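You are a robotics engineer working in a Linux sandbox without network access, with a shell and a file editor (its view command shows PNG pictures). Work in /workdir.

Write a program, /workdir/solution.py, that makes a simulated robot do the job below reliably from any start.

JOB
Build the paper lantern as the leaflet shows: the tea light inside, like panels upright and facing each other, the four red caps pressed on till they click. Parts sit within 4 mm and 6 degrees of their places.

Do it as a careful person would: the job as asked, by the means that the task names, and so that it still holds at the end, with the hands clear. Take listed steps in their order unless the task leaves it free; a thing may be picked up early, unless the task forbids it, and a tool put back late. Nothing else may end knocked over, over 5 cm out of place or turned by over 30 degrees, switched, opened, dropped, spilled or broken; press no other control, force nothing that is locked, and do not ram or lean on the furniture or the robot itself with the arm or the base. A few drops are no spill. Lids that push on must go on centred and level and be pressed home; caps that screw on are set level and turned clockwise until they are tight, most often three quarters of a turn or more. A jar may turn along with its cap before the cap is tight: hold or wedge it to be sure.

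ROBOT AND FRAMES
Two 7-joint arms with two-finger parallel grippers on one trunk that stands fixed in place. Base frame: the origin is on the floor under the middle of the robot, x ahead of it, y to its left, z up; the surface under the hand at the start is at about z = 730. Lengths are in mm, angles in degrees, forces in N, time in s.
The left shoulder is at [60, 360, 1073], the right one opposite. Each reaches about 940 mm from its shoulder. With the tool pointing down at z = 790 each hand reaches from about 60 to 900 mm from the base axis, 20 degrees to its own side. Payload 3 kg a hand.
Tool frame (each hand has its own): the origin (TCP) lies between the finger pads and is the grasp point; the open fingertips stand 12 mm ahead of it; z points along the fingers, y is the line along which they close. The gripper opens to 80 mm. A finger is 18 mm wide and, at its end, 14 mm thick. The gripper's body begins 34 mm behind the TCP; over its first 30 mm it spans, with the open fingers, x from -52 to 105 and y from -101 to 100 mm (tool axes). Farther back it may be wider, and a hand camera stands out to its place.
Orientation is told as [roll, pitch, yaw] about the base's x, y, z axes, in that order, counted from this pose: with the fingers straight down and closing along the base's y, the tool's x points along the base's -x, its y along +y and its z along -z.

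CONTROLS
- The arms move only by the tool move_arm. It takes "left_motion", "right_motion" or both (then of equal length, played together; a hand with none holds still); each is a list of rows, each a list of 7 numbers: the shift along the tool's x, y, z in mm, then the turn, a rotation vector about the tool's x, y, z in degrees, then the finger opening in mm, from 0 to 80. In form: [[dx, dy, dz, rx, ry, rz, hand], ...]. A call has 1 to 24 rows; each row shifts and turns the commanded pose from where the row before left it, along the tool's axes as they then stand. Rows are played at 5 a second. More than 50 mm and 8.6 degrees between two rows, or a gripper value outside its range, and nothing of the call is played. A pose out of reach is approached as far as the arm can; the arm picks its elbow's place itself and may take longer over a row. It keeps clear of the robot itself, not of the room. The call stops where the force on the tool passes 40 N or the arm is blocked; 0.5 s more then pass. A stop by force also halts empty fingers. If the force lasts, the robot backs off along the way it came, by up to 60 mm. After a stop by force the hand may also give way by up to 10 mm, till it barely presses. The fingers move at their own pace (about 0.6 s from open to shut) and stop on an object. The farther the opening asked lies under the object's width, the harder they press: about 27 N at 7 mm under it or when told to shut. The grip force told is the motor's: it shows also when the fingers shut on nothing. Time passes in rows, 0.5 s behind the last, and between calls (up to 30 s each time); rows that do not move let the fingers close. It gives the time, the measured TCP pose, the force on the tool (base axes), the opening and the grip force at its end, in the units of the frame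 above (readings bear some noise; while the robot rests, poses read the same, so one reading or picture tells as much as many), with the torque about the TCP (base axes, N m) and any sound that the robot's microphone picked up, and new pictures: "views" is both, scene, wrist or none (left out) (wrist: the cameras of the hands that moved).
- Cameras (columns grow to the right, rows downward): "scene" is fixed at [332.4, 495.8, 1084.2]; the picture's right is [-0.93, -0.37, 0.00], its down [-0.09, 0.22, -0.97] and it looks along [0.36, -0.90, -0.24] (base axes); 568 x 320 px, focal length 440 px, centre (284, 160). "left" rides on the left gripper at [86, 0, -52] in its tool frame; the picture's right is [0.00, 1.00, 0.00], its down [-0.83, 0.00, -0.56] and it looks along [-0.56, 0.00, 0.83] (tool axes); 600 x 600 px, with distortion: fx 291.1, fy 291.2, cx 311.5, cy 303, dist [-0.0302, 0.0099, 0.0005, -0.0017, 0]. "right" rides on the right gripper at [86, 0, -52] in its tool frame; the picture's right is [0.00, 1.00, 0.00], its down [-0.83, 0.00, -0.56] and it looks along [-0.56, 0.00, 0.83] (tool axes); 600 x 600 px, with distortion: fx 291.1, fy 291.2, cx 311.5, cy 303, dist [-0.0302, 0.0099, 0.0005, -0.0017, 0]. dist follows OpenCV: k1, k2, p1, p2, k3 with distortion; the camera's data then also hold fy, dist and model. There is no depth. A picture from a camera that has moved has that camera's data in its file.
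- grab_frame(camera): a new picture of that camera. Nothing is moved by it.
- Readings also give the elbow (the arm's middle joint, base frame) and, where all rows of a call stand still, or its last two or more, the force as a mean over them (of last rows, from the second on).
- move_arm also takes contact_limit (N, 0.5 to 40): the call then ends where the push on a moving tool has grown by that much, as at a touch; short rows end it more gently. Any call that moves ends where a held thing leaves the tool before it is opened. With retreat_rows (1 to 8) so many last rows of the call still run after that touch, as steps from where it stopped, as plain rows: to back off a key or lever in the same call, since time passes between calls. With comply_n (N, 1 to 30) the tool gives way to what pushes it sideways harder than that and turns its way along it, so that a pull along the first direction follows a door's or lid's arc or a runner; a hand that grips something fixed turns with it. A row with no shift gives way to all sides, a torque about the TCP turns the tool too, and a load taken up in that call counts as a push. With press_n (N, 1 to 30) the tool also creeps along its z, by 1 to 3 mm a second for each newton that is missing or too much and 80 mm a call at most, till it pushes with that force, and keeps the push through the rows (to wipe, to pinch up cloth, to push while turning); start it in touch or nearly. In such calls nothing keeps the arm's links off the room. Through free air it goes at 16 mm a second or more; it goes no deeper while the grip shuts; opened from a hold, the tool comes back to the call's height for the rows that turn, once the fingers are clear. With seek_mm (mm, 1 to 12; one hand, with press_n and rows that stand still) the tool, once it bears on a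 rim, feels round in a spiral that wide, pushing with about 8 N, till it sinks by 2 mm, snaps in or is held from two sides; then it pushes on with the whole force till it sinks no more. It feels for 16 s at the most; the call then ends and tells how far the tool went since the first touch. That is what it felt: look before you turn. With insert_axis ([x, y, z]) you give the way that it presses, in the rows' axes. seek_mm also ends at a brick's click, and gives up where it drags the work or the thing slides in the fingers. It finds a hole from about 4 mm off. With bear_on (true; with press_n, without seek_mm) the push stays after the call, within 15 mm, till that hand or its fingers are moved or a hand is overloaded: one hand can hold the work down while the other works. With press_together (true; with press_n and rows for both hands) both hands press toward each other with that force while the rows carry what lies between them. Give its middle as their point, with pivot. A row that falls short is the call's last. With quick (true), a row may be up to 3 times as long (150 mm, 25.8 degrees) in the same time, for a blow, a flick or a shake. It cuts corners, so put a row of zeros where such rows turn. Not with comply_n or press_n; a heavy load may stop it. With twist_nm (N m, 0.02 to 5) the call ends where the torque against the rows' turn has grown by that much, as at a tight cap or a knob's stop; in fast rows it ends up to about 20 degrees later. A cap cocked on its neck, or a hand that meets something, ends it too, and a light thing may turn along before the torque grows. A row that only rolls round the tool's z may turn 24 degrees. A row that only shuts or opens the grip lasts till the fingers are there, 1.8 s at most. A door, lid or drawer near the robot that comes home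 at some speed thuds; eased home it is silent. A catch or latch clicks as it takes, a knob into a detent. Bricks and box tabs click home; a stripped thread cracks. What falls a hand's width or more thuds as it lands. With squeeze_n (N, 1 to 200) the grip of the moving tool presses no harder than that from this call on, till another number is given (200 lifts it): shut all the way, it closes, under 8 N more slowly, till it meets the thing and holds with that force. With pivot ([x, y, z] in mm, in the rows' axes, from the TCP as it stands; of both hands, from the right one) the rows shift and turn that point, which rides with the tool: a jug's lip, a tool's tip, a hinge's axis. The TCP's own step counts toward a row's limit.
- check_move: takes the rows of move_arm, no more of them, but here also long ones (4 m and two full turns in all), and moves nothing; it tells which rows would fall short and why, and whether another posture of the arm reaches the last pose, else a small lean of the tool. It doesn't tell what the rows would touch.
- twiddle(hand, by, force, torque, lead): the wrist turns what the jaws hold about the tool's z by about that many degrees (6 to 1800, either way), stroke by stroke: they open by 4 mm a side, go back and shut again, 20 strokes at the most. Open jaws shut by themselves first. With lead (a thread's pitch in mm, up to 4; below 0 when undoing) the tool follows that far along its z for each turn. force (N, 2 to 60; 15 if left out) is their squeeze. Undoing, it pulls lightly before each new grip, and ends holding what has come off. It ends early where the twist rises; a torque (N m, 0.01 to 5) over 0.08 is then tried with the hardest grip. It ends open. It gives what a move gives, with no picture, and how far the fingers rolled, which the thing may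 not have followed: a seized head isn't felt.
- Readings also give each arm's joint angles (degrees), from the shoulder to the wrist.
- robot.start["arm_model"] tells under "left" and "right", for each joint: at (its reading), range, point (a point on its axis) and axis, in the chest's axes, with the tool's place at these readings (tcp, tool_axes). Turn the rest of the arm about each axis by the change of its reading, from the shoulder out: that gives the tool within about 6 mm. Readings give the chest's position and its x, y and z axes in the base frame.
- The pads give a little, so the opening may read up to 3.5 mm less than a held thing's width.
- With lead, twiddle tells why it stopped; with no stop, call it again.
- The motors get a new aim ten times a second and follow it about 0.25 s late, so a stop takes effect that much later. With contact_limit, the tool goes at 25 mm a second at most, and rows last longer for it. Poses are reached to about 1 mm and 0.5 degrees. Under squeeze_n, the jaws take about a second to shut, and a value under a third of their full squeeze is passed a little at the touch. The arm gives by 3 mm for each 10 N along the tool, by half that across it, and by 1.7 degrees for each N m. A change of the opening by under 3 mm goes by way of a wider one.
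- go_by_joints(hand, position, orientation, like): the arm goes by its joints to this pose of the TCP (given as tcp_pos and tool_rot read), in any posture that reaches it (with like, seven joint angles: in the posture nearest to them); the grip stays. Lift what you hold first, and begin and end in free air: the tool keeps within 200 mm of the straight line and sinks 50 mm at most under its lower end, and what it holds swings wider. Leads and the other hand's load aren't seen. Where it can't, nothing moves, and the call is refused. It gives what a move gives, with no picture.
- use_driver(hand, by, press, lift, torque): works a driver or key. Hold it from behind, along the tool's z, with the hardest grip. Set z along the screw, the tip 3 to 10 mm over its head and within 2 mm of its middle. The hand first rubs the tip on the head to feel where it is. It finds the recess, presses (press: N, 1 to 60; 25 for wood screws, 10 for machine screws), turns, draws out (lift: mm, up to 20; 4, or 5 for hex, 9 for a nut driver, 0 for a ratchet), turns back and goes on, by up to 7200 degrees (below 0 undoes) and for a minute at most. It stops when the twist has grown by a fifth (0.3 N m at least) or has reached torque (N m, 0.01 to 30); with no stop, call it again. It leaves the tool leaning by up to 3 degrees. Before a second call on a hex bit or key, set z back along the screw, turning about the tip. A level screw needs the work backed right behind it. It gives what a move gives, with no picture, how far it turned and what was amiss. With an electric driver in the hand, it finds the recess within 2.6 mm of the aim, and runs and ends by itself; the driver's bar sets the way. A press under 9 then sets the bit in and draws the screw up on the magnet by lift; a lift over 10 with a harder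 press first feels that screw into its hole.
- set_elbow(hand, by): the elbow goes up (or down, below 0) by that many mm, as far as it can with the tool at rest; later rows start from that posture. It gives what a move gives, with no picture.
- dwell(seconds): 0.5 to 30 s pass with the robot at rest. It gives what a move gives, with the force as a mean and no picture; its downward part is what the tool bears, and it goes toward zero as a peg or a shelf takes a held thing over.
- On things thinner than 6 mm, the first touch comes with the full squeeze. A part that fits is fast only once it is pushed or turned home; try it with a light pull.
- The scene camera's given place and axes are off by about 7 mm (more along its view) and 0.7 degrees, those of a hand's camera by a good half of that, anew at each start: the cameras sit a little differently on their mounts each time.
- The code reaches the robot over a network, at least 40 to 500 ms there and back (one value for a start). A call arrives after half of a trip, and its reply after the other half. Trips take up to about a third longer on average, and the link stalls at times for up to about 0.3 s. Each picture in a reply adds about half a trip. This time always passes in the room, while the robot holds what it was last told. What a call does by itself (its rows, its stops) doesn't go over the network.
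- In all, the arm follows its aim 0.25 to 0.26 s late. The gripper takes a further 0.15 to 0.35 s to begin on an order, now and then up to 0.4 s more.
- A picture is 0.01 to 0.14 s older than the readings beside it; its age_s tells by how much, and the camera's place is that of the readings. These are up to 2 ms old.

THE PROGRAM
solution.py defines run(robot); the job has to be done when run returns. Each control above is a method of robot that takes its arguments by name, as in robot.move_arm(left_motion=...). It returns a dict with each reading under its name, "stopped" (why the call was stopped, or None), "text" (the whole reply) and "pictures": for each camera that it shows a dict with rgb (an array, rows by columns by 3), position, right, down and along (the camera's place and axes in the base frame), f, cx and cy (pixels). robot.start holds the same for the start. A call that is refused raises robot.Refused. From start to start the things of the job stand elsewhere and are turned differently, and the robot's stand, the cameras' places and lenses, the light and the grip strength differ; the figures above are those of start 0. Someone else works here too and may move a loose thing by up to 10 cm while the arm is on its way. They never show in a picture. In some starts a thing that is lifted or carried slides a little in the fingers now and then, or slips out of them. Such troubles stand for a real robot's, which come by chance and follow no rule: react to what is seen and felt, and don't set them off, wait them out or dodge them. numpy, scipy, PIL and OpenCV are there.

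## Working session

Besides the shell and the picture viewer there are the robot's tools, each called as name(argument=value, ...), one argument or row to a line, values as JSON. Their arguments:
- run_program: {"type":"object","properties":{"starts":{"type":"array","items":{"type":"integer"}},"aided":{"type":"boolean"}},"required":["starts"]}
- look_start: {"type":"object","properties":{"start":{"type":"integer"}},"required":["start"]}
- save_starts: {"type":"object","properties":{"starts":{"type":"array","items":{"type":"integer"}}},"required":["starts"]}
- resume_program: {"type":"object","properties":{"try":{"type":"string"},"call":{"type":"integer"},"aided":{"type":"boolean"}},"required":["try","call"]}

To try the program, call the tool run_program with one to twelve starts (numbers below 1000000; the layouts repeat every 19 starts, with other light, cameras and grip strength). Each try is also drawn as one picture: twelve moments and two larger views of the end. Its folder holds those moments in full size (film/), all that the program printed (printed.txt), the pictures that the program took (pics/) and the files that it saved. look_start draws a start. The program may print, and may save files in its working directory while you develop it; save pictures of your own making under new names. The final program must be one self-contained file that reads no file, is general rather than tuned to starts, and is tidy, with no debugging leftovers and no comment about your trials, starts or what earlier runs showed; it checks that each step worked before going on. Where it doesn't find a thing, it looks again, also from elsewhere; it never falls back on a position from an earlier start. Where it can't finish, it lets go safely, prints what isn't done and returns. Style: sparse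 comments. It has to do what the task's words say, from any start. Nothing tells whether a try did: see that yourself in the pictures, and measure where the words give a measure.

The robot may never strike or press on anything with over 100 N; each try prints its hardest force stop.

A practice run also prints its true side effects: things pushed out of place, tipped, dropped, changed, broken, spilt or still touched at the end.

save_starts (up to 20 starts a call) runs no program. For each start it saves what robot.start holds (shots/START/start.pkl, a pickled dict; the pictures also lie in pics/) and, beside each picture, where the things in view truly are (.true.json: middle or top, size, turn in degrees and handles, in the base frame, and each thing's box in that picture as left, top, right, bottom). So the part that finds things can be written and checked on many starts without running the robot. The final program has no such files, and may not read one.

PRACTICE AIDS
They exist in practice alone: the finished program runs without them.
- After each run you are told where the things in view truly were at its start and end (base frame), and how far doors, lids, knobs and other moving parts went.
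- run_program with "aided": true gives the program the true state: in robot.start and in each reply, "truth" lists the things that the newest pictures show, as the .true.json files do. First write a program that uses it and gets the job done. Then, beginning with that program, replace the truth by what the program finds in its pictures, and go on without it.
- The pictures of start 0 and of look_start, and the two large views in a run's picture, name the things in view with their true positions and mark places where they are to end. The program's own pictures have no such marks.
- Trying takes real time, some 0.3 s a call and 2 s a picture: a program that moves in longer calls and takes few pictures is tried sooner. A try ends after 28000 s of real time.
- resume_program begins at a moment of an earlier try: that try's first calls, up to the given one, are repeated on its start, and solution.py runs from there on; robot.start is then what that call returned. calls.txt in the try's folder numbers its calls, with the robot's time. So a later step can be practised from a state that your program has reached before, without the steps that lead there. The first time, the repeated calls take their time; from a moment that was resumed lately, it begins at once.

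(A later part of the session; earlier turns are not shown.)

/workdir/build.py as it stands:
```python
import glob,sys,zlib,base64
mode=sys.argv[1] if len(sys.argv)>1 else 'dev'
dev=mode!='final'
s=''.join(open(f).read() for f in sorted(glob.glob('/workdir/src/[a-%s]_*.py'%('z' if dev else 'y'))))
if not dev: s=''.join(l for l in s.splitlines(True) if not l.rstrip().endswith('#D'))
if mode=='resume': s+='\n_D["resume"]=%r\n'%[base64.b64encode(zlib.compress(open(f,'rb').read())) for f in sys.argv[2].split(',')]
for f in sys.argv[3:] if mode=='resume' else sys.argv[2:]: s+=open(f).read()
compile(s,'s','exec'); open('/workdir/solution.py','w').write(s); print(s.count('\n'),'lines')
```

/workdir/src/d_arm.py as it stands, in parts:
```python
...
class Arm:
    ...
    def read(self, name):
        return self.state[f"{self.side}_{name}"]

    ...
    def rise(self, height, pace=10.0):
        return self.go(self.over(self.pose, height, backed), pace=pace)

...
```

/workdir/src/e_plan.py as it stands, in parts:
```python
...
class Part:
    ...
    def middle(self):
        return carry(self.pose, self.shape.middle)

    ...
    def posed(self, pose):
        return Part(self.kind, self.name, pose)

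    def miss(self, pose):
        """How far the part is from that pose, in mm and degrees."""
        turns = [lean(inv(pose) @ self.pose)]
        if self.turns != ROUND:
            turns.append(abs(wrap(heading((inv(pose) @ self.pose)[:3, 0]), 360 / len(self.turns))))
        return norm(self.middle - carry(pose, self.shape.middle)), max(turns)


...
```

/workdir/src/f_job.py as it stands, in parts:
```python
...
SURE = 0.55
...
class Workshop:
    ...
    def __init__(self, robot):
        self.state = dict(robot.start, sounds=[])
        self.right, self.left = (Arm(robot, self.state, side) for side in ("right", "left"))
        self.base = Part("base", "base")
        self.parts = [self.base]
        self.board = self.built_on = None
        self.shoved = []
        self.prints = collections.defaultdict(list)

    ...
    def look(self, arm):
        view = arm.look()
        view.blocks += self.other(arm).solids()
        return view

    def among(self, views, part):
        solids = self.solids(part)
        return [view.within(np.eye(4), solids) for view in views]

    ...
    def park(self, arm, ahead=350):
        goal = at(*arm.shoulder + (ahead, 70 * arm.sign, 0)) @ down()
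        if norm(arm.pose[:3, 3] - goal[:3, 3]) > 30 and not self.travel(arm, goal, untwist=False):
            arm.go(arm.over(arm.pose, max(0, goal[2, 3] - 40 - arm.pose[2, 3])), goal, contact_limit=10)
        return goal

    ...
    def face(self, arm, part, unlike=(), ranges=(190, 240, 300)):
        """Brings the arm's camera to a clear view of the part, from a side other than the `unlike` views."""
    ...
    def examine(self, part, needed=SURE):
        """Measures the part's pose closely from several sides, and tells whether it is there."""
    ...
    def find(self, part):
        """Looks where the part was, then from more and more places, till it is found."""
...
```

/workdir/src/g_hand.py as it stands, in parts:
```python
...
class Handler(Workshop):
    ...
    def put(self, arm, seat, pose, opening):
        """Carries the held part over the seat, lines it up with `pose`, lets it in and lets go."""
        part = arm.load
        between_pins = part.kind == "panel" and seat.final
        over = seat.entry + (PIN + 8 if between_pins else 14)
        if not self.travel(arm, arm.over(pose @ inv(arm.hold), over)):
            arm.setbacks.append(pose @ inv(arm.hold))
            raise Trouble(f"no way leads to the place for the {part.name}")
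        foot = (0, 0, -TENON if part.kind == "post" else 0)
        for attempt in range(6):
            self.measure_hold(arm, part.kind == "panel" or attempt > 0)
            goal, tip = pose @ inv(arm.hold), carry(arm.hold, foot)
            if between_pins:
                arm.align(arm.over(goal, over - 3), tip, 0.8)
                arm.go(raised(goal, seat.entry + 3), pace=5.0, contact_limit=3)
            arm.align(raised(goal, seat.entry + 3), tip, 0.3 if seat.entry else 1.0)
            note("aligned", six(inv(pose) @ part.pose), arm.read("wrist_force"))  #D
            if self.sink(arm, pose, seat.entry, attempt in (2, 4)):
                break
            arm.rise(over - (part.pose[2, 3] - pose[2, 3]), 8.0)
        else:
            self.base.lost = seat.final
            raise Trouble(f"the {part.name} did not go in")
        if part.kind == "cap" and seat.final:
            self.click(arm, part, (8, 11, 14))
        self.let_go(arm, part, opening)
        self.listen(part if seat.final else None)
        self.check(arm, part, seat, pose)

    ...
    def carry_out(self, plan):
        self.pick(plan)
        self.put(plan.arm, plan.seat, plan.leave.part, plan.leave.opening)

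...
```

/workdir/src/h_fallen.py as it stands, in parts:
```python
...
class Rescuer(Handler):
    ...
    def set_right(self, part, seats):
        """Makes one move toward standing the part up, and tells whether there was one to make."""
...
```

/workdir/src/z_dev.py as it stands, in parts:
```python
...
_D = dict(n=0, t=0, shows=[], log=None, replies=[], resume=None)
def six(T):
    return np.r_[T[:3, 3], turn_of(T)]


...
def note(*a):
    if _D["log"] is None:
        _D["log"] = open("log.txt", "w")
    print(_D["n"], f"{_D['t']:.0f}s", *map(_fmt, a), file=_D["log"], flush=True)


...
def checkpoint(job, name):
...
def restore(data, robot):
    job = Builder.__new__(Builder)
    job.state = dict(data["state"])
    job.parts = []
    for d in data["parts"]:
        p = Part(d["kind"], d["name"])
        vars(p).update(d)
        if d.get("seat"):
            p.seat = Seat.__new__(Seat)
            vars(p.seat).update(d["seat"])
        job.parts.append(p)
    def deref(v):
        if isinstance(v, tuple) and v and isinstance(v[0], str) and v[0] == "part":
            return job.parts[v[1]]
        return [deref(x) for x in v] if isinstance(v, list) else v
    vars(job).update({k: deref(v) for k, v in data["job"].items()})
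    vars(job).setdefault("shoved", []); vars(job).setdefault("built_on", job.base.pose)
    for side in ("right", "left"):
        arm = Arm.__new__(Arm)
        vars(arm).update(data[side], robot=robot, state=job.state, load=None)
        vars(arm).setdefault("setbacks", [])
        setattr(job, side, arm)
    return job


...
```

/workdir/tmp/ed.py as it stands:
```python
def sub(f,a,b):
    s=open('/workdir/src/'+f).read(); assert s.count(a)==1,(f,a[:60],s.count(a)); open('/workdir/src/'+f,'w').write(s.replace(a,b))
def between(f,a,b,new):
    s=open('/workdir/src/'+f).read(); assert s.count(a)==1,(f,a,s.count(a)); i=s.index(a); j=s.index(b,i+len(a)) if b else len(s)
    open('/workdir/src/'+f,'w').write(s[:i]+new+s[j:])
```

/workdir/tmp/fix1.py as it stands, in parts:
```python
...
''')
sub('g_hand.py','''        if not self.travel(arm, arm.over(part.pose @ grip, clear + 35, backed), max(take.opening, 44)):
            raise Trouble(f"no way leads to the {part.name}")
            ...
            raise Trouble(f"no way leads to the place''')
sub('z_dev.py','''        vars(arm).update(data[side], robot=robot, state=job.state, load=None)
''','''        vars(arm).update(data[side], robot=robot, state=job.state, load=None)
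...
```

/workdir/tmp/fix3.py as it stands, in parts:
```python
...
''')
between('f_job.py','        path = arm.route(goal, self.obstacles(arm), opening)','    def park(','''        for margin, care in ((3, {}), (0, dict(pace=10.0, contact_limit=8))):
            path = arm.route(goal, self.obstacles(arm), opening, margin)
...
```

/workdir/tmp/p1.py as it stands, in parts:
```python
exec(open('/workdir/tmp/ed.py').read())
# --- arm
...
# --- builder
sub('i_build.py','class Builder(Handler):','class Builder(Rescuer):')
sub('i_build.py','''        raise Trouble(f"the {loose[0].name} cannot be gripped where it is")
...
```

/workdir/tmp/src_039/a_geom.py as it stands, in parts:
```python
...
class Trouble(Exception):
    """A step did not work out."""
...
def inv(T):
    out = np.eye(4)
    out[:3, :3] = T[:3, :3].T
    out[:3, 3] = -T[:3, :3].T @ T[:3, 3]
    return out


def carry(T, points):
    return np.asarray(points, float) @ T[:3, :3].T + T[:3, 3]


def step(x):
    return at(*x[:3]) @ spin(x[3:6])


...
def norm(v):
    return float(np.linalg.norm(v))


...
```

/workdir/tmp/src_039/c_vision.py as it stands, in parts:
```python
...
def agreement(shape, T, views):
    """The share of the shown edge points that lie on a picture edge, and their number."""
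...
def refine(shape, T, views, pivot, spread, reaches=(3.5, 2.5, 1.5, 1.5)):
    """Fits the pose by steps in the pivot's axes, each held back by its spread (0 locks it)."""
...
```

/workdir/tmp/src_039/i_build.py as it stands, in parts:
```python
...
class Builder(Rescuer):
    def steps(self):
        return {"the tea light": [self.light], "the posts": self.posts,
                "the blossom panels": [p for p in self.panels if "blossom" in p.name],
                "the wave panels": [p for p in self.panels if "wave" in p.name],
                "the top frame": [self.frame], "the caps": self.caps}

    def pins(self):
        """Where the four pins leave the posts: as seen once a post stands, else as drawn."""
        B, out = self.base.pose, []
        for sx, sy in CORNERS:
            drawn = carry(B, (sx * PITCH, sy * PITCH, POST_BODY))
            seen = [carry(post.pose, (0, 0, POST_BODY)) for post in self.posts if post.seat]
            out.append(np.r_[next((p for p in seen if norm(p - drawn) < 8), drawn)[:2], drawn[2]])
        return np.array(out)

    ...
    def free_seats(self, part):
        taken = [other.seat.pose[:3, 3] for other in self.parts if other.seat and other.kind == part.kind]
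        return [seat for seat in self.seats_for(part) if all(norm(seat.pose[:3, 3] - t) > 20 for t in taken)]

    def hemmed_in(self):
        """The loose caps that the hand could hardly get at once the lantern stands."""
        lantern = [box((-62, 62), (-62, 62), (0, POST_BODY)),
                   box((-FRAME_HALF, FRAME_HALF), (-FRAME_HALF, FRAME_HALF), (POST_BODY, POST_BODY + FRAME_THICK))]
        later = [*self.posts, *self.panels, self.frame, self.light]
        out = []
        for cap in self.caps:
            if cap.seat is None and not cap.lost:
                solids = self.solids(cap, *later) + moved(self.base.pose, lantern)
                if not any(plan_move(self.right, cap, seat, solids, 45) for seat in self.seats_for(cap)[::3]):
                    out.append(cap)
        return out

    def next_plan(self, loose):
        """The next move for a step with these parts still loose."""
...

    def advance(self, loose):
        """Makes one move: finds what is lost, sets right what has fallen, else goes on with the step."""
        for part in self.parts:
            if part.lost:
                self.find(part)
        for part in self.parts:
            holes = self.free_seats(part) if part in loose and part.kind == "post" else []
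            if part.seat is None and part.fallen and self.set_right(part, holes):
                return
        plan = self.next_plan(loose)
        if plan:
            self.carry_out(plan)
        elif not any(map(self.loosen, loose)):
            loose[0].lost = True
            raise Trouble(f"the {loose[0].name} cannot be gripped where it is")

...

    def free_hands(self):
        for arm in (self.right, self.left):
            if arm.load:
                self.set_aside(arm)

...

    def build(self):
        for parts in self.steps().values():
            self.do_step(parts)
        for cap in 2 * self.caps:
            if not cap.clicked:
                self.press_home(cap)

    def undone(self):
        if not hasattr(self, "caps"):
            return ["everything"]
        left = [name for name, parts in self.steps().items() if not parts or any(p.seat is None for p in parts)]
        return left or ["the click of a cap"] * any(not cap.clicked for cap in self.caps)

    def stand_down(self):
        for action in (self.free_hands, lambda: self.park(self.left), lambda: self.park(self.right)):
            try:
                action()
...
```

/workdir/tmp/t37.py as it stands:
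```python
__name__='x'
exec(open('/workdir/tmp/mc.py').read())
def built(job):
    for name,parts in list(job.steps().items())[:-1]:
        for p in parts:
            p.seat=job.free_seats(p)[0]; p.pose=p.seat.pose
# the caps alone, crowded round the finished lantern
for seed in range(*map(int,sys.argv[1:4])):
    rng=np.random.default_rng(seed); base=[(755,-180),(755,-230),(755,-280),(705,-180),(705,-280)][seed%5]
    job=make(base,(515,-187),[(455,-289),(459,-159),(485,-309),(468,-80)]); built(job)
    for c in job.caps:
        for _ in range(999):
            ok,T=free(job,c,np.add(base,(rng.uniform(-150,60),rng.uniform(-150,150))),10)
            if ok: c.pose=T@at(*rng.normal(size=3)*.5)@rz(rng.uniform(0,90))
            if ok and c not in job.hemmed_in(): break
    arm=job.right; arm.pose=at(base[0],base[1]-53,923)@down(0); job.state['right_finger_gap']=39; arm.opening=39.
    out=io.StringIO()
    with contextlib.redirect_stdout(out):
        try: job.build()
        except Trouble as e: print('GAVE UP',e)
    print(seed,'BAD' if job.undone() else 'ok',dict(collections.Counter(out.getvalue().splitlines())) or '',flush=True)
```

```bash
cd /workdir && cat src/e_plan.py && sed -n 125,260p src/d_arm.py && sed -n 96,210p src/c_vision.py
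```

```text
# ---------------------------------------------------------------- where to grip

ROUND = tuple(range(0, 360, 15))
TILTS = sorted(range(-55, 56, 5), key=abs)
MAKESHIFT, ANY_COST = 125, 260


def grips_of(kind):
    """Tool poses in the part's frame that hold it, each with a cost."""
    if kind == "frame":
        return [(abs(tilt) + extra, at(-PITCH - 1, 0, z) @ down(yaw, tilt)) for yaw in (90, -90)
                for tilt in TILTS[:7] for z, extra in ((4, 0), (7, 2), (10, 4), (13.5, 8), (15, 12))]
    if kind == "panel":
        return [(abs(tilt) + 0.6 * abs(x), at(x, 0, PANEL_HEIGHT - 8) @ down(0, tilt))
                for tilt in TILTS for x in (0, -14, 14, -28, 28)]
    heights = dict(light=(21, 23, 24.5), post=(96, 99, 102), cap=(15, 16.5, 18.5))[kind]
    return [(0.5 * abs(tilt) + 2 * i, at(0, 0, z) @ down(0, tilt)) for tilt in TILTS for i, z in enumerate(heights)]


def makeshift_grips(kind):
    """Grips that serve only to set a fallen part right: on any edge of a panel, and across anything that lies."""
    if kind == "frame":
        return []
    if kind == "panel":
        halves = (PANEL_HALF, PANEL_HEIGHT / 2)
        return [(MAKESHIFT + 0.1 * abs(tilt - 45 * x), at(0, 0, halves[1]) @ ry(90 * edge)
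                 @ at(x * (halves[edge % 2] - 11), 0, halves[1 - edge % 2] - 8) @ down(0, tilt))
                for edge in range(4) for x in (0, -0.5, 0.5, -1, 1) for tilt in (0, -15, 15, -30, 30, -45, 45, -55, 55)]
    offsets = dict(light=(0, 5), post=(5, 8), cap=(6, 8.5))[kind]
    heights = dict(light=(17, 10, 21), post=(90, 70, 50, 20), cap=(13, 9, 17))[kind]
    return [(MAKESHIFT + 0.5 * x + i, at(side * x, 0, z) @ down(0, side * tilt)) for side in (-1, 1)
            for tilt in (35, 45, 55, 70, 90, 110, 135) for x in offsets for i, z in enumerate(heights)]


# Per kind: its width between the pads, and the turns that leave it unchanged.
KINDS = dict(base=(0, (0,)), light=(38, ROUND), post=(20, (0, 90, 180, 270)), panel=(4, (0, 180)),
             frame=(26, (0, 90, 180, 270)), cap=(17.4, ROUND))
GRIPS = {kind: sorted((option for option in grips_of(kind) + makeshift_grips(kind)
                       if clearance(moved(option[1], HAND), SHAPES[kind].solids) > 0.9), key=lambda option: option[0])
         for kind in KINDS if kind != "base"}


class Part:
    def __init__(self, kind, name, pose=None):
        self.kind, self.name, self.pose, self.shape = kind, name, pose, SHAPES[kind]
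        self.width, self.turns = KINDS[kind]
        self.lost = pose is None
        self.seat, self.clicked = None, False
        self.trail = []

    def solids(self):
        return moved(self.pose, self.shape.solids)

    @property
    def middle(self):
        return carry(self.pose, self.shape.middle)

    @property
    def top(self):
        return carry(self.pose, self.shape.corners)[:, 2].max()

    @property
    def fallen(self):
        return lean(self.pose) > 12

    @property
    def level(self):
        return bool(np.abs(self.pose[2, :3]).max() > 0.998)

    def posed(self, pose):
        return Part(self.kind, self.name, pose)

    def miss(self, pose):
        """How far the part is from that pose, in mm and degrees."""
        turns = [lean(inv(pose) @ self.pose)]
        if self.turns != ROUND:
            turns.append(abs(wrap(heading((inv(pose) @ self.pose)[:3, 0]), 360 / len(self.turns))))
        return norm(self.middle - carry(pose, self.shape.middle)), max(turns)


class Seat:
    """A place for a part, how far the part goes into or over it, and whether it is in the lantern."""

    def __init__(self, pose, entry, final=True):
        self.pose, self.entry, self.final = pose, entry, final


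Stance = collections.namedtuple("Stance", "cost part tool opening")
Plan = collections.namedtuple("Plan", "cost arm part seat take leave grip")


def stances(arm, part, pose, grip, rise, cants=(0,)):
    """The tool poses within reach for a grip on the part at `pose`, cheapest first."""
    found = []
    for turn, cant in itertools.product(part.turns, cants):
        T = pose @ rz(turn) @ grip @ rx(cant)
        spare = min(arm.spare_reach(T), arm.spare_reach(raised(T, rise)))
        if spare >= 0 and tool_lean(T) < 62 and arm.reaches(T, 0):
            roll = abs(arm.split(T)[5] - heading(T[:3, 3] - arm.shoulder))
            stretch = 0.5 * max(0, EASY + 10 - spare) + 42 * (spare < EASY)
            failures = sum(norm(T[:3, 3] - S[:3, 3]) < 6 and norm(turn_of(inv(S) @ T)) < 13 for S in arm.setbacks)
            cost = 0.25 * tool_lean(T) + 0.03 * roll + stretch + 1.5 * abs(cant) + 30 * failures
            found.append(Stance(cost, pose @ rz(turn), T, 0))
    return sorted(found, key=lambda s: s.cost)


def roomiest(arm, options, width, solids, limit):
    """The cheapest stance once tight room is counted in, if any stays under the limit."""
    best = None
    for option, (extra, dear) in itertools.product(options, ((13, 0), (6, 6))):
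        cost = option.cost + dear
        if cost >= limit or arm.room(option.tool, solids, width + extra, enough=1) < 0.8:
            continue
        gap = 7.0
        for height in (7, 20, 40, 65, 95, 130):
            gap = min(gap, arm.room(backed(option.tool, height), solids, width + extra, enough=7))
            if gap < 0.5:
                break
        cost += 4 * (7 - gap) + 60 * (gap < 2)
        if gap >= 0.5 and cost < limit:
            best, limit = option._replace(cost=cost, opening=width + extra), cost
    return best


def plan_move(arm, part, seat, solids, limit=120.0, barred=()):
    """The best way for the arm to take the part to the seat, or None."""
    best = None
    cants = (0, -5, 5, -10, 10) if part.kind == "cap" and limit > 50 and not part.fallen else (0,)
    for index, (cost, grip) in enumerate(GRIPS[part.kind]):
        if cost >= limit:
            break
        if index in barred:
            continue
        takes = stances(arm, part, part.pose, grip, 25, cants)
        leaves = stances(arm, part, seat.pose, grip, seat.entry + 14)
        if not takes or not leaves:
            continue
        take = roomiest(arm, takes, part.width, solids, limit - cost - leaves[0].cost)
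        leave = take and roomiest(arm, leaves, part.width, solids, limit - cost - take.cost)
        if leave:
            limit = cost + take.cost + leave.cost
            best = Plan(limit, arm, part, seat, take, leave, index)
    return best
            out += self.still(pause)
        return out

    def still(self, count):
        return [[0.0] * 6 + [self.opening]] * count

    def can(self, path):
        rows = self.rows(path, 1000, 70, 0)[:24]
        try:
            return "fall short:" not in self.robot.check_move(**{self.side + "_motion": rows})["text"]
        except self.robot.Refused:
            return False

    def play(self, rows, **options):
        """Plays the rows and tells why they were stopped, if they were."""
        for i in range(0, len(rows), 24):
            self.send(rows[i:i + 24], **options)
            stopped = self.state["stopped"]
            if self.load:
                self.feel_load(stopped)
            if stopped:
                return stopped
        return None

    def send(self, rows, **options):
        self.command(self.robot.move_arm, **{self.side + "_motion": rows}, **options)

    def command(self, control, **arguments):
        try:
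            reply = control(**arguments)
        except self.robot.Refused as refusal:
            raise Trouble(f"a move was refused: {refusal}")
        self.state.update(reply)
        self.state["sounds"] += (reply.get("heard") or "").replace(",", " ").split()
        self.read_pose()

    def feel_load(self, stopped):
        part = self.load
        part.pose = self.pose @ self.hold
        if stopped:
            self.send(self.still(3))
        if self.gap < 1.5:
            self.load, part.lost = None, True
            raise Trouble(f"the {part.name} slipped out of the fingers")

    def go(self, *path, pace=40.0, **options):
        for way in (path, path[-1:]):
            stopped = self.play(self.rows(way, pace), **options)
            miss = inv(self.pose) @ path[-1]
            if stopped or norm(miss[:3, 3]) < 8 and norm(turn_of(miss)) < 4:
                return stopped
        return "it fell short"

    def rise(self, height, pace=10.0):
        return self.go(self.over(self.pose, height, backed), pace=pace)

    def set_fingers(self, opening):
        self.opening = float(np.clip(opening, 0, 80))
        self.play(self.still(3))

    def align(self, goal, tip=(0, 0, 0), within=0.3):
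        """Small yielding moves till the point `tip` of the tool is where the goal has it."""
        for attempt in range(8):
            error = carry(goal, tip) - carry(self.pose, tip)
            askew = norm(turn_of(inv(self.pose) @ goal)) > 0.6 + 0.15 * attempt
            if not askew and norm(error * (1, 1, 0.4)) < within + 0.03 * attempt:
                return True
            if askew or norm(error) > 8:
                self.go(goal, pace=8.0, contact_limit=8)
            else:
                self.play(self.rows([at(*error) @ self.pose], 4.0, pause=0), comply_n=5)
        return False

    def press(self, force, rows, **options):
        """Creeps straight down till it bears with that force, during the rows or that many still ones."""
        rows = self.still(rows) if isinstance(rows, int) else rows
        return self.play(rows, press_n=force, insert_axis=[float(v) for v in -self.pose[2, :3]], **options)

    def touch_down(self, goal):
        """Feels for the surface at that pose and tells how much higher it is, or None if it is not there."""
        if self.go(raised(goal, 3.5), pace=4.0, contact_limit=3):
            return None
        self.align(raised(goal, 2.5), within=0.6)
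        self.press(2, 12)
        self.play(self.still(1))
        height = self.pose[2, 3] - goal[2, 3]
        return height if abs(height) < 2.5 else None

    def route(self, goal, solids, opening, margin):
        """Up, across and down again, no higher than needed, with that margin on the way up and down. Or None."""
        load = moved(self.hold, self.load.shape.solids) if self.load else ()
        opening = self.gap if self.load else max(self.gap, opening)
        start, tight, wanted = self.pose, [], 24 if self.load else 16
        going_up, going_down = (min(self.room(T, solids, opening, load) - 1.5, margin) for T in (start, goal))

        def least(a, b, needed):
            gap = 30.0
            for T in self.between(a, b, 15, 8):
                gap = min(gap, self.room(T, solids, opening, load))
                if gap < needed:
                    break
            return gap

        def ways():
            for lift in (0, 20, 45, 70, 100, 130, 165, 200, 240):
                level = max(start[2, 3], goal[2, 3]) + lift
                a, b = (self.over(T, level - T[2, 3]) for T in (start, goal))
                if least(start, a, going_up) < going_up or least(goal, b, going_down) < going_down:
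                    continue
                gap = min(least(a, b, 5), self.room(a, solids, opening, load))
                path = [T for T, end in ((a, start), (b, goal)) if norm(T[:3, 3] - end[:3, 3]) > 3] + [goal]
                if gap >= wanted:
                    yield path
                elif gap >= 5:
                    tight.append((gap, path))
            yield from (path for _, path in sorted(tight, key=lambda way: -way[0]))

        return next((path for path in itertools.islice(ways(), 4) if self.can(path)), None)
def outline(shape, T, view):
    """Indices of the edge points that show in the view."""
    eye = carry(inv(T), view.eye[:3, 3])
    to_eye = unit(eye - shape.points)
    a, b = (to_eye * shape.n1).sum(1), (to_eye * shape.n2).sum(1)
    index = np.flatnonzero((a * b < 0) | (shape.drawn & (np.minimum(a, b) > 0.12)))
    points = shape.points[index]
    return index[view.sees(carry(T, points)) & ~hidden(eye, points, shape.screens, -0.2, 0.5)]


def normals(view, points, along):
    uv = view.project(points)
    t = unit(view.project(points + 0.2 * along) - uv)
    return uv, np.stack([t[..., 1], -t[..., 0]], -1)


def match(shape, T, view, reach):
    """For each shown edge point, the nearest strong picture edge across it."""
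    index = outline(shape, T, view)
    if not len(index):
        return index, np.zeros((0, 2)), np.zeros((0, 2)), 0
    uv, n = normals(view, carry(T, shape.points[index]), shape.along[index] @ T[:3, :3].T)
    s = span(reach + 3, 0.5)
    line = uv[:, None] + n[:, None] * s[:, None]
    t = n[:, None, ::-1] * (1, -1)
    colour = sum(sample(view.rgb, line + k * t) for k in (-0.8, 0, 0.8)) / 3
    slope = np.linalg.norm(gaussian_filter1d(colour, 1.3, axis=1, order=1), axis=2) * 2
    left, mid, right = slope[:, 4:-6], slope[:, 5:-5], slope[:, 6:-4]
    strength = mid / (colour.mean(2)[:, 5:-5] + 40)
    peak = (mid >= left) & (mid > right) & (strength > 0.025)
    worth = peak * np.sqrt(strength) * np.exp(-0.5 * (s[5:-5] / reach) ** 2)
    pick = np.arange(len(uv)), worth.argmax(1)
    shift = s[5:-5][pick[1]] + 0.25 * (left - right)[pick] / np.minimum((left - 2 * mid + right)[pick], -1e-6)
    found = worth[pick] > 0
    return index[found], (uv + n * shift[:, None])[found], n[found], len(index)


def misfit(shape, T, view, matches):
    index, uv, n, _ = matches
    return ((view.project(carry(T, shape.points[index])) - uv) * n).sum(1)


def agreement(shape, T, views):
    """The share of the shown edge points that lie on a picture edge, and their number."""
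    hits = shown = 0
    for view in views:
        matches = match(shape, T, view, 1.5)
        hits += np.exp(-0.5 * (misfit(shape, T, view, matches) / 0.8) ** 2).sum()
        shown += matches[3]
    return hits / max(shown, 25), shown


def refine(shape, T, views, pivot, spread, reaches=(3.5, 2.5, 1.5, 1.5)):
    """Fits the pose by steps in the pivot's axes, each held back by its spread (0 locks it)."""
    spread = np.array(spread, float)
    free = np.flatnonzero(spread)
    rest = inv(pivot) @ T
    x = np.zeros(6)
    for reach in reaches:
        matched = [match(shape, pivot @ step(x) @ rest, view, reach) for view in views]

        def errors(x):
            T = pivot @ step(x) @ rest
            return np.concatenate([misfit(shape, T, v, m) for v, m in zip(views, matched)])

        for _ in range(3):
            r = errors(x)
            J = np.stack([(errors(x + 0.01 * np.eye(6)[i]) - r) / 0.01 for i in free], 1)
            w = 1 / (1 + (r / (0.35 * reach)) ** 2) ** 2
            prior = 1 / spread[free] ** 2
            x[free] -= np.linalg.solve(J.T @ (J * w[:, None]) + np.diag(prior), J.T @ (w * r) + prior * x[free])
    return pivot @ step(x) @ rest


def scores(shape, T, views, poses, blur):
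    """How well picture edges run along the outline at each pose near T."""
    total, count = np.zeros(len(poses)), 0
    for view in views:
        index = outline(shape, T, view)
        index = index[::1 + len(index) // 130]
        if not len(index):
            continue
        count += len(index)
        for i in range(0, len(poses), 1500):
            R = poses[i:i + 1500, :3, :3].transpose(0, 2, 1)
            uv, n = normals(view, shape.points[index] @ R + poses[i:i + 1500, None, :3, 3], shape.along[index] @ R)
            J = sample(view.tensor(blur), uv)
            across = J[..., 0] * n[..., 0] ** 2 + 2 * J[..., 1] * n[..., 0] * n[..., 1] + J[..., 2] * n[..., 1] ** 2
            total[i:i + 1500] += (2 * across - J[..., 0] - J[..., 2]).sum(1)
    return total / max(count, 25)


def locate(shape, T, views, pivot, grid, spread, tries=5):
    """Searches a grid of steps {axis: values} round T, then fits. Gives pose and agreement."""
    steps = np.zeros((int(np.prod([len(v) for v in grid.values()])), 6))
    steps[:, list(grid)] = list(itertools.product(*grid.values()))
    poses = pivot @ steps_of(steps) @ inv(pivot) @ T
    pace = np.ones(6)
    for axis, values in grid.items():
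        pace[axis] = values[1] - values[0] if len(values) > 1 else 1
    pixels = max(v.focal[0] / norm(carry(T, shape.middle) - v.eye[:3, 3]) for v in views) * pace[min(grid)]
    score = scores(shape, T, views, poses, float(np.clip(round(pixels * 0.8) / 2, 0.5, 3)))
    best = (T, 0.0)
    for _ in range(tries):
        i = score.argmax()
        if score[i] <= 0:
            break
        score[(np.abs(steps - steps[i]) <= 2.1 * pace).all(1)] = -1
        fitted = refine(shape, poses[i], views, pivot @ at(*steps[i, :3]), spread)
        quality = agreement(shape, fitted, views)[0]
        if quality > best[1]:
            best = (fitted, quality)
    return best
```

```bash
cd /workdir && grep -v "check:" runs/040_start56/log.txt | awk '$1>=262 && $1<=440' | cut -c1-170 | head -90; cat tmp/sim.py tmp/mc.py
```

```text
264 477s refit blossom panel (-0.8 0.5 -0.2 -0.9 -0.1 0.0) 0.80
264 477s LEFT blossom panel (0.8 -0.5 -0.2 0.9 0.1 0.0) True
268 486s PICK blossom panel right 4.91 (628.3 85.4 839.1 0.1 -0.9 89.8) 17 (807.1 -178.8 865.3 0.0 -0.0 89.8)
271 492s refit blossom panel (0.7 -0.2 -0.3 1.5 -0.0 -0.0) 0.91
281 508s gripped 3.40 [-2.30 0.70 0.70]
284 514s DROP blossom panel 15 16
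285 519s TROUBLE the blossom panel slipped out of the fingers
294 532s search blossom panel (803.0 -174.7 950.5) (0.0 0.0 1.0) 0.33 [[0.33 1] [0.32 179] [0.32 53] [0.31 127] [0.31 111]]
294 532s cover -0.08
306 550s search blossom panel (809.0 -177.8 819.7) (-0.1 -0.0 1.0) 0.71 [[0.71 176] [0.71 4] [0.48 172] [0.48 8] [0.46 169]]
306 550s cover 0.26
306 550s search blossom panel (809.1 -189.1 815.6) (0.1 -1.0 -0.0) 0.67 [[0.67 91] [0.67 89] [0.58 93] [0.57 87] [0.56 170]]
306 550s cover 0.28
306 550s search blossom panel (915.9 317.6 773.4) (-0.1 -0.1 1.0) 0.09 [[0.10 102] [0.10 78] [0.09 174] [0.09 174] [0.09 172]]
306 550s cover 0.84
306 550s search blossom panel (802.6 -193.4 828.3) (0.0 -0.3 1.0) 0.38 [[0.38 15] [0.37 165] [0.30 145] [0.30 35]]
306 550s cover 0.22
315 578s search blossom panel (809.8 -180.4 818.5) (-0.0 0.0 1.0) 0.74 [[0.74 177] [0.74 3] [0.36 160] [0.36 77] [0.36 20]]
315 578s cover -0.00
315 578s top 0.88 0.03
316 578s PICK blossom panel right 6.11 (807.5 -180.3 864.9 -0.2 -2.9 89.2) 17 (807.1 -178.8 865.3 0.0 -0.0 89.8)
319 587s refit blossom panel (0.8 4.1 -0.1 0.2 -0.2 0.3) 0.77
328 602s gripped 3.70 [-3.90 -0.20 0.90]
337 618s base seen 0.69 40
337 618s hold blossom panel (3.1 -0.0 -0.8 -0.1 0.3 0.1) 0.86 0.86 3.40
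348 631s aligned (0.0 0.6 113.2 0.1 -0.1 -0.1) [-0.40 0.10 0.20]
349 634s sunk (-0.1 0.1 92.2 0.1 -0.1 -0.1) [0.10 -0.30 -0.30]
351 642s sunk (0.5 -0.4 0.1 -0.0 0.1 -0.1) [0.00 1.50 4.70]
356 651s refit blossom panel (-1.4 0.4 -1.2 0.1 -1.7 0.4) 0.89
356 651s LEFT blossom panel (0.5 -0.2 -1.2 -1.7 -0.1 0.4) True
357 651s PICK wave panel right 2.29 (690.7 85.7 839.2 0.2 1.4 89.3) 17 (754.7 -230.8 865.3 0.0 -0.0 0.2)
360 656s refit wave panel (-0.0 -0.1 -0.2 1.0 0.1 0.2) 0.86
371 673s gripped 3.30 [-0.30 0.40 -0.30]
374 680s untwist left [-132.70 53.80 130.50 147.80 -39.20 77.40 22.70]
377 684s   reply: left hand out of reach, approached as far as the arm can: row 1
384 700s base seen 0.81 45
384 700s hold wave panel (-0.1 0.1 -1.9 0.0 0.3 0.1) 0.86 0.86 3.30
388 706s aligned (0.3 -0.2 113.1 -0.0 -0.3 -0.4) [0.10 0.20 -0.20]
389 709s sunk (-0.8 0.6 101.6 -0.0 0.0 -0.4) [-0.60 0.40 2.00]
390 710s   reply: stopped in row 4 (right hand): the force on the tool changed by as much as was asked; the commanded pose now lies on the row's line, as far along as the
392 715s sunk (0.1 0.9 94.2 -0.0 0.3 -0.4) [0.70 -0.60 3.70]
393 716s   reply: stopped in row 3 (right hand): the force on the tool changed by as much as was asked; the commanded pose now lies on the row's line, as far along as the
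395 720s sunk (1.7 0.8 91.3 0.1 0.3 -0.4) [1.50 0.60 4.60]
396 722s   reply: stopped in row 3 (right hand): the force on the tool changed by as much as was asked; the commanded pose now lies on the row's line, as far along as the
398 726s sunk (3.7 1.4 88.2 -0.0 0.3 -0.4) [1.50 -0.10 4.60]
399 728s   reply: stopped in row 3 (right hand): the force on the tool changed by as much as was asked; the commanded pose now lies on the row's line, as far along as the
401 732s sunk (5.4 0.8 86.1 0.1 0.2 -0.4) [2.10 -0.40 4.10]
402 733s   reply: stopped in row 3 (right hand): the force on the tool changed by as much as was asked; the commanded pose now lies on the row's line, as far along as the
404 738s sunk (6.9 1.0 82.8 0.1 0.6 -0.4) [1.50 -0.70 4.20]
405 739s   reply: stopped in row 3 (right hand): the force on the tool changed by as much as was asked; the commanded pose now lies on the row's line, as far along as the
407 743s sunk (8.7 0.6 79.1 0.1 0.3 -0.4) [2.50 0.10 3.60]
408 745s   reply: stopped in row 6 (right hand): the force on the tool changed by as much as was asked; the commanded pose now lies on the row's line, as far along as the
410 750s sunk (10.4 0.3 61.8 0.1 1.0 -0.6) [2.90 -0.80 4.60]
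417 764s base seen 0.34 65
417 764s hold wave panel (1.0 -0.6 -0.4 -0.4 0.1 0.1) 0.38 0.38 3.40
424 775s aligned (0.2 0.3 113.2 -0.0 0.1 0.3) [0.30 0.80 -0.20]
425 778s sunk (0.4 0.2 92.7 -0.0 0.1 0.4) [-0.10 -0.30 0.60]
426 779s   reply: stopped in row 5 (right hand): the force on the tool changed by as much as was asked; the commanded pose now lies on the row's line, as far along as the
428 784s sunk (0.4 -0.3 81.3 -0.1 0.8 0.5) [0.00 0.40 4.30]
429 785s   reply: stopped in row 5 (right hand): the force on the tool changed by as much as was asked; the commanded pose now lies on the row's line, as far along as the
431 790s sunk (2.7 0.6 67.1 -0.0 0.7 0.6) [3.70 -0.60 4.00]
432 791s   reply: stopped in row 4 (right hand): the force on the tool changed by as much as was asked; the commanded pose now lies on the row's line, as far along as the
434 796s sunk (5.2 0.8 63.6 0.3 0.6 0.7) [1.80 0.30 4.30]
435 797s   reply: stopped in row 3 (right hand): the force on the tool changed by as much as was asked; the commanded pose now lies on the row's line, as far along as the
437 801s sunk (6.2 0.6 63.1 0.2 0.6 0.7) [2.40 0.20 4.60]
# Kinematic dry run of the planner: perfect sight, perfect moves.
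exec(open('/workdir/tmp/dev.py').read())
START=pickle.load(open('/workdir/shots/0/start.pkl','rb'))
class Dry:
    class Refused(Exception): pass
    start=START
LOG=[]
def _send(self,rows,**o):
    for r in rows: self.pose=self.pose@step(np.array(r[:6]))
    w=self.load.width if self.load else getattr(self,'meets',0)
    self.state[self.side+'_finger_gap']=max(rows[-1][6],w); self.state['stopped']=None
Arm.send=_send
Arm.can=lambda self,path: all(self.reaches(T,-3) for T in path)
Arm.twisted=False
class DryJob(Builder):
    rng=np.random.default_rng(0)
    def look(self,arm): 
        v=copy.copy(V0); v.eye=arm.pose@arm.mount; return v
    def refit(self,part,*a,**k): return True
    def confirm_base(self,v): pass
    def find(self,part): part.lost=False
    def measure_hold(self,arm,watched):
        if watched:
            if not self.face(self.other(arm),arm.load,ranges=(240,300,360)): LOG.append('no watch')
        self.park(self.other(arm))
    def grasp(self,arm,part,grip):
        arm.meets=part.width; super().grasp(arm,part,grip); arm.meets=0
    def sink(self,arm,seat,entry,seek):
        arm.go(seat@inv(arm.hold)); return True
    def click(self,arm,cap,f): cap.clicked=True
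    def check(self,arm,part,seat,pose):
        super().check(arm,part,seat,pose@at(*self.rng.normal(size=2)*.3,0))
V0=View(START['pictures']['right'],np.eye(4),np.zeros(2),[])
def make(base,light,caps,seed=0):
    job=DryJob(Dry()); job.rng=np.random.default_rng(seed)
    B=job.board=job.built_on=job.base.pose=at(*base,765); job.base.lost=False
    job.posts=[Part('post','post',B@s) for s in POST_SLOTS]
    job.panels=[Part('panel',n+' panel',B@s) for s,n in zip(PANEL_SLOTS,('blossom','wave')*2)]
    job.frame=Part('frame','top frame',B@FRAME_SLOT)
    on=lambda p: at(*p,job.floor(np.array([[*p,0.]]))[0])
    job.light=Part('light','tea light',on(light)); job.caps=[Part('cap','cap',on(c)) for c in caps]
    job.parts+=[*job.posts,*job.panels,job.frame,job.light,*job.caps]
    job.park(job.left); job.park(job.right)
    return job
def _touch(self,goal): self.go(goal); return 0.
Arm.touch_down=_touch
exec(open('/workdir/tmp/sim.py').read())
import io,contextlib
def layout(k):
    th=json.load(open(glob.glob(f'/workdir/shots/{k}/pics/*scene*.true.json')[0]))['things']
    for f in glob.glob(f'/workdir/shots/{k}/pics/*.true.json'): th+=json.load(open(f))['things']
    g=lambda n: sorted({tuple(t['centre'][:2]) for t in th if n in t['name']})
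    p=g('post')[0]; return (round((p[0]+108)/5)*5,p[1]-145),g('tea light'),g('cap')
def free(job,part,xy,margin):
    T=at(*xy,job.floor(np.array([[*xy,0.]]))[0]); q=part.posed(T); r=q.shape.size
    fl=job.floor(np.array([[xy[0]+a,xy[1]+b,0.] for a in(-r,r) for b in(-r,r)]))
    return np.ptp(fl)==0 and xy[0]>410 and carry(inv(job.board),(*xy,0))[0]<120 and clearance(q.solids(),job.solids(part)[2:])>margin, T
def scene(seed):
    rng=np.random.default_rng(seed)
    base,light,caps=layout(seed%19)
    job=make(base,(light or [(0,0)])[0],(caps+[(0,0)]*4)[:4],seed)
    loose=[job.light,*job.caps]
    for p in loose:
        if p.pose[0,3]<100 or seed%2:
            for _ in range(999):
                ok,T=free(job,p,np.add(base,(rng.uniform(-290,115),rng.uniform(-270,310))),15)
                if ok: p.pose=T; break
    p=loose[rng.integers(5) if rng.random()<.6 else 0]
    for _ in range(99):
        ok,T=free(job,p,p.pose[:2,3]+rz(rng.uniform(0,360))[:2,0]*rng.uniform(40,100),8)
        if ok: p.pose=T; break
    for p in loose: p.pose=p.pose@at(*rng.normal(size=3)*.4)@rz(rng.uniform(0,360))
    for p in job.parts[1:10]: p.pose=p.pose@step(rng.normal(size=6)*(.3,.3,.1,.3,.3,.4))
    return job
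def play(seed,verbose=False):
    global note
    job=scene(seed); out=io.StringIO(); ev=[]; LOG.clear(); t=time.time()
    def note(*a):
        if a[0]=='PICK': ev.append((a[1],round(a[3])))
        if a[0] in('SHOVE','DRAG'): LOG.append(a[0]+' '+a[1])
        if verbose: print(*a,file=sys.stderr)
    with contextlib.redirect_stdout(out):
        try: job.build()
        except Trouble as e: print('GAVE UP',e)
    print(seed,'BAD' if job.undone() else 'ok',len(ev),max(ev,key=lambda e:e[1]) if ev else '',round(time.time()-t),dict(collections.Counter(LOG+out.getvalue().splitlines())) or '',flush=True)
if __name__=='__main__' and len(sys.argv)>1:
    if len(sys.argv)==2: play(int(sys.argv[1]),True)
    else:
        for s in range(*map(int,sys.argv[1:4])):
            try: play(s)
            except Exception as e:
                import traceback; print(s,'CRASH',traceback.format_exc()[-500:],flush=True)
```

```bash
cd /workdir && cp -r src tmp/src_040 && cat > tmp/p41.py <<'EOF'
exec(open('/workdir/tmp/ed.py').read())
sub('e_plan.py','''        return norm(self.middle - carry(pose, self.shape.middle)), max(turns)
''','''        return norm(self.middle - carry(pose, self.shape.middle)), max(turns)

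    def beside(self, pose):
        """How far the part is from that pose, seen from above."""
        return norm((self.middle - pose[:3, 3])[:2])
''')
between('i_build.py','    def advance(self, loose):','    def free_hands(self):','''    def recover(self, part):
        """Finds a lost part. If it has dropped right into a place of its own, it stays there."""
        seats, last = self.free_seats(part) if part in self.loose() else [], part.pose
        for seat in seats:
            if part.lost and last is not None and part.beside(seat.pose) < 40:
                part.pose = seat.pose
                if not self.examine(part, SURE + 0.1):
                    part.pose = last
        if part.lost:
            self.find(part)
        for seat in seats:
            sunk = abs(part.middle[2] - part.posed(seat.pose).middle[2]) < 2.5
            if sunk and all(np.less(part.miss(seat.pose), (5 if part.kind == "panel" else 3.5, 5))):
                note("ACCEPT", part.name, six(inv(seat.pose) @ part.pose))  #D
                part.seat = seat

    def inspect_posts(self):
        """Looks whether the posts still stand. One that doesn't is loose again, and so are the panels it held."""
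        self.park(self.left)
        for post in self.posts:
            views, seen = [], post.seat is None
            while not seen and len(views) < 3 and self.face(self.right, post, views):
                views.append(self.look(self.right))
                clear = self.among(views, post)
                pose = refine(post.shape, post.pose, clear, post.pose, (2, 2, 2, 2, 2, 2))
                seen = agreement(post.shape, pose, clear)[0] > 0.45
                note("inspect", len(views), six(inv(post.pose) @ pose), agreement(post.shape, pose, clear))  #D
            if views and not seen:
                print("A post has come out.")
                for part in [post, *(panel for panel in self.panels if panel.beside(post.pose) < 65)]:
                    part.seat, part.lost = None, True
        self.disturbed = False

    def advance(self):
        """Makes one move: finds what is lost, sets right what has fallen, else goes on with the step."""
        for part in self.parts:
            if part.lost:
                return self.recover(part)
        if self.disturbed:
            return self.inspect_posts()
        loose = self.loose()
        inside = [part for part in (*self.panels, self.frame) if not part.seat and part.beside(self.base.pose) < 70]
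        self.disturbed = bool(inside)
        for part in self.parts:
            holes = self.free_seats(part) if part in loose and part.kind == "post" else []
            early = part in inside and part not in loose
            if part.seat is None and (part.fallen or early) and self.set_right(part, holes):
                return
        plan = self.next_plan(loose)
        if plan:
            self.carry_out(plan)
        elif not any(map(self.loosen, loose)):
            loose[0].lost = True
            raise Trouble(f"the {loose[0].name} cannot be gripped where it is")

''')
between('i_build.py','    def build(self):','        for cap in 2 * self.caps:','''    def build(self):
        troubles = collections.Counter()
        for _ in range(200):
            if not self.loose():
                break
            try:
                self.advance()
            except Trouble as trouble:
                print(trouble)
                note("TROUBLE", trouble)  #D
                troubles[str(trouble)] += 1
                self.free_hands()
                if troubles[str(trouble)] > 5:
                    raise
            checkpoint(self, "")  #D
''')
sub('i_build.py','''    def pins(self):''','''    def loose(self):
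        """The parts that the first unfinished step still lacks."""
        lacking = ([part for part in parts if part.seat is None] for parts in self.steps().values())
        return next(filter(None, lacking), [])

    def pins(self):''')
sub('f_job.py','''        self.shoved = []
''','''        self.shoved, self.disturbed = [], False
''')
sub('g_hand.py','''            arm.rise(over - (part.pose[2, 3] - pose[2, 3]), 8.0)
        else:
''','''            arm.rise(over - (part.pose[2, 3] - pose[2, 3]), 8.0)
            self.disturbed |= seat.final and part.kind in ("panel", "frame")
        else:
''')
sub('z_dev.py','''vars(job).setdefault("shoved", []);''','''vars(job).setdefault("shoved", []); vars(job).setdefault("disturbed", False);''')
EOF
python3 tmp/p41.py && grep -n "do_step\|advance" -r src exp/drop*.py tmp/sim.py tmp/mc.py tmp/t37.py; sed -n 1,40p src/a_geom.py | grep -n "PITCH\|TENON\|HALF"; grep -v "check:" runs/040_start67/log.txt | grep -A14 DROP | cut -c1-170; ls runs/040_start67/check_* | tr '\n' ' '
```

```text
src/i_build.py:125:    def advance(self):
src/i_build.py:168:                self.advance()
23:PITCH = 52.0
24:BASE_HALF, BASE_HEIGHT = 72.0, 26.0
25:POST_BODY, TENON, PIN = 110.0, 20.0, 17.0
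26:PANEL_HALF, PANEL_HEIGHT = 47.0, 109.0
27:FRAME_HALF, FRAME_INNER, FRAME_THICK = 66.0, 40.0, 8.0
297 468s DROP blossom panel 14 16
298 472s TROUBLE the blossom panel slipped out of the fingers
307 484s search blossom panel (759.2 -182.6 948.4) (0.0 -0.0 1.0) 0.35 [[0.35 178] [0.35 2] [0.32 146] [0.32 34] [0.31 141]]
307 484s cover -0.11
322 506s search blossom panel (757.5 -187.5 821.1) (0.0 1.0 -0.0) 0.68 [[0.68 91] [0.68 89] [0.58 92] [0.58 88] [0.50 93]]
322 506s cover 0.27
322 506s search blossom panel (756.2 -171.7 818.5) (0.0 -1.0 0.0) 0.71 [[0.71 90] [0.71 90] [0.67 90] [0.67 90] [0.59 96]]
322 506s cover 0.28
322 506s search blossom panel (300.4 210.3 778.8) (-0.7 0.3 -0.7) 0.66 [[0.79 113] [0.79 67] [0.66 131] [0.66 49] [0.56 117]]
322 506s cover 0.83
332 543s search blossom panel (758.4 -170.8 816.7) (0.0 -1.0 -0.0) 0.66 [[0.66 90] [0.66 90] [0.36 86] [0.35 144] [0.35 94]]
332 543s cover -0.07
343 565s search blossom panel (753.4 -171.6 821.1) (-0.0 1.0 0.0) 0.67 [[0.67 90] [0.67 90] [0.62 90] [0.62 90] [0.57 174]]
343 565s cover 0.17
348 577s untwist left [-21.30 -90.70 82.90 173.80 83.10 91.40 -15.10]
runs/040_start67/check_0045.pkl runs/040_start67/check_0049.pkl runs/040_start67/check_0106.pkl runs/040_start67/check_0132.pkl runs/040_start67/check_0161.pkl runs/040_start67/check_0187.pkl runs/040_start67/check_0216.pkl runs/040_start67/check_0237.pkl runs/040_start67/check_0283.pkl runs/040_start67/check_0298.pkl runs/040_start67/check_0676.pkl runs/040_start67/check_0730.pkl runs/040_start67/check_0768.pkl runs/040_start67/check_0808.pkl runs/040_start67/check_0848.pkl runs/040_start67/check_0870.pkl runs/040_start67/check_0898.pkl runs/040_start67/check_0922.pkl runs/040_start67/check_0953.pkl runs/040_start67/check_0975.pkl 
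```

```bash
cd /workdir && cat > tmp/p42.py <<'EOF'
exec(open('/workdir/tmp/ed.py').read())
between('i_build.py','    def inspect_posts(self):','        loose = self.loose()\n','''    def inspect_posts(self):
        """Looks whether the posts still stand, as a panel or the frame may draw them out when it is lifted."""
        self.park(self.left)
        for post in self.posts:
            views, seen = [], post.seat is None
            while not seen and len(views) < 3 and self.face(self.right, post, views):
                views.append(self.look(self.right))
                clear = self.among(views, post)
                pose = refine(post.shape, post.pose, clear, post.pose, (2, 2, 2, 2, 2, 2))
                seen = agreement(post.shape, pose, clear)[0] > 0.45
                note("inspect", len(views), six(inv(post.pose) @ pose), agreement(post.shape, pose, clear))  #D
            if views and not seen:
                post.seat, post.lost = None, True
        self.disturbed = False

    def advance(self):
        """Makes one move: finds what is lost, sets right what has fallen, else goes on with the step."""
        empty_holes = self.free_seats(self.posts[0])
        for part in self.parts:
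            if part.kind == "panel" and part.seat and any(part.beside(hole.pose) < 65 for hole in empty_holes):
                part.seat, part.lost = None, True
            if part.lost:
                return self.recover(part)
        if self.disturbed and not self.frame.seat:
            return self.inspect_posts()
''')
sub('i_build.py','''            holes = self.free_seats(part) if part in loose and part.kind == "post" else []
''','''            holes = empty_holes if part in loose and part.kind == "post" else []
''')
EOF
python3 tmp/p42.py && sed -n 95,150p src/i_build.py && python3 build.py resume runs/040_start56/check_0285.pkl,runs/040_start56/check_0356.pkl,runs/040_start67/check_0298.pkl; (timeout 100 python3 tmp/mc.py 0 4 1)
```

```text
        for seat in seats:
            if part.lost and last is not None and part.beside(seat.pose) < 40:
                part.pose = seat.pose
                if not self.examine(part, SURE + 0.1):
                    part.pose = last
        if part.lost:
            self.find(part)
        for seat in seats:
            sunk = abs(part.middle[2] - part.posed(seat.pose).middle[2]) < 2.5
            if sunk and all(np.less(part.miss(seat.pose), (5 if part.kind == "panel" else 3.5, 5))):
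                note("ACCEPT", part.name, six(inv(seat.pose) @ part.pose))  #D
                part.seat = seat

    def inspect_posts(self):
        """Looks whether the posts still stand, as a panel or the frame may draw them out when it is lifted."""
        self.park(self.left)
        for post in self.posts:
            views, seen = [], post.seat is None
            while not seen and len(views) < 3 and self.face(self.right, post, views):
                views.append(self.look(self.right))
                clear = self.among(views, post)
                pose = refine(post.shape, post.pose, clear, post.pose, (2, 2, 2, 2, 2, 2))
                seen = agreement(post.shape, pose, clear)[0] > 0.45
                note("inspect", len(views), six(inv(post.pose) @ pose), agreement(post.shape, pose, clear))  #D
            if views and not seen:
                post.seat, post.lost = None, True
        self.disturbed = False

    def advance(self):
        """Makes one move: finds what is lost, sets right what has fallen, else goes on with the step."""
        empty_holes = self.free_seats(self.posts[0])
        for part in self.parts:
            if part.kind == "panel" and part.seat and any(part.beside(hole.pose) < 65 for hole in empty_holes):
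                part.seat, part.lost = None, True
            if part.lost:
                return self.recover(part)
        if self.disturbed and not self.frame.seat:
            return self.inspect_posts()
        loose = self.loose()
        inside = [part for part in (*self.panels, self.frame) if not part.seat and part.beside(self.base.pose) < 70]
        self.disturbed = bool(inside)
        for part in self.parts:
            holes = empty_holes if part in loose and part.kind == "post" else []
            early = part in inside and part not in loose
            if part.seat is None and (part.fallen or early) and self.set_right(part, holes):
                return
        plan = self.next_plan(loose)
        if plan:
            self.carry_out(plan)
        elif not any(map(self.loosen, loose)):
            loose[0].lost = True
            raise Trouble(f"the {loose[0].name} cannot be gripped where it is")

    def free_hands(self):
        for arm in (self.right, self.left):
            if arm.load:
2387 lines
0 ok 15 ('wave panel', 55) 12 
1 ok 14 ('wave panel', 36) 10 
2 ok 15 ('wave panel', 36) 35 
3 ok 15 ('blossom panel', 39) 8 
```

```bash
cd /workdir && cat > tmp/p43.py <<'EOF'
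exec(open('/workdir/tmp/ed.py').read())
sub('i_build.py','''        empty_holes = self.free_seats(self.posts[0])
        for part in self.parts:
            if part.kind == "panel" and part.seat and any(part.beside(hole.pose) < 65 for hole in empty_holes):
                part.seat, part.lost = None, True
''','''        for part in self.parts:
            if part.kind == "panel" and part.seat and not self.flanked(part):
                part.seat, part.lost = None, True
''')
sub('i_build.py','''            holes = empty_holes if part in''','''            holes = self.free_seats(part) if part in''')
sub('i_build.py','''    def hemmed_in(self):''','''    def flanked(self, panel):
        return all(panel.beside(hole.pose) > 65 for hole in self.free_seats(self.posts[0]))

    def hemmed_in(self):''')
EOF
python3 tmp/p43.py && cat > exp/e41.py <<'EOF'

def experiment(job):
    job.disturbed = _D["n"] == 356
    job.build()
EOF
python3 build.py resume runs/040_start56/check_0285.pkl,runs/040_start56/check_0356.pkl,runs/040_start67/check_0298.pkl exp/e41.py
```

```text
2393 lines
```

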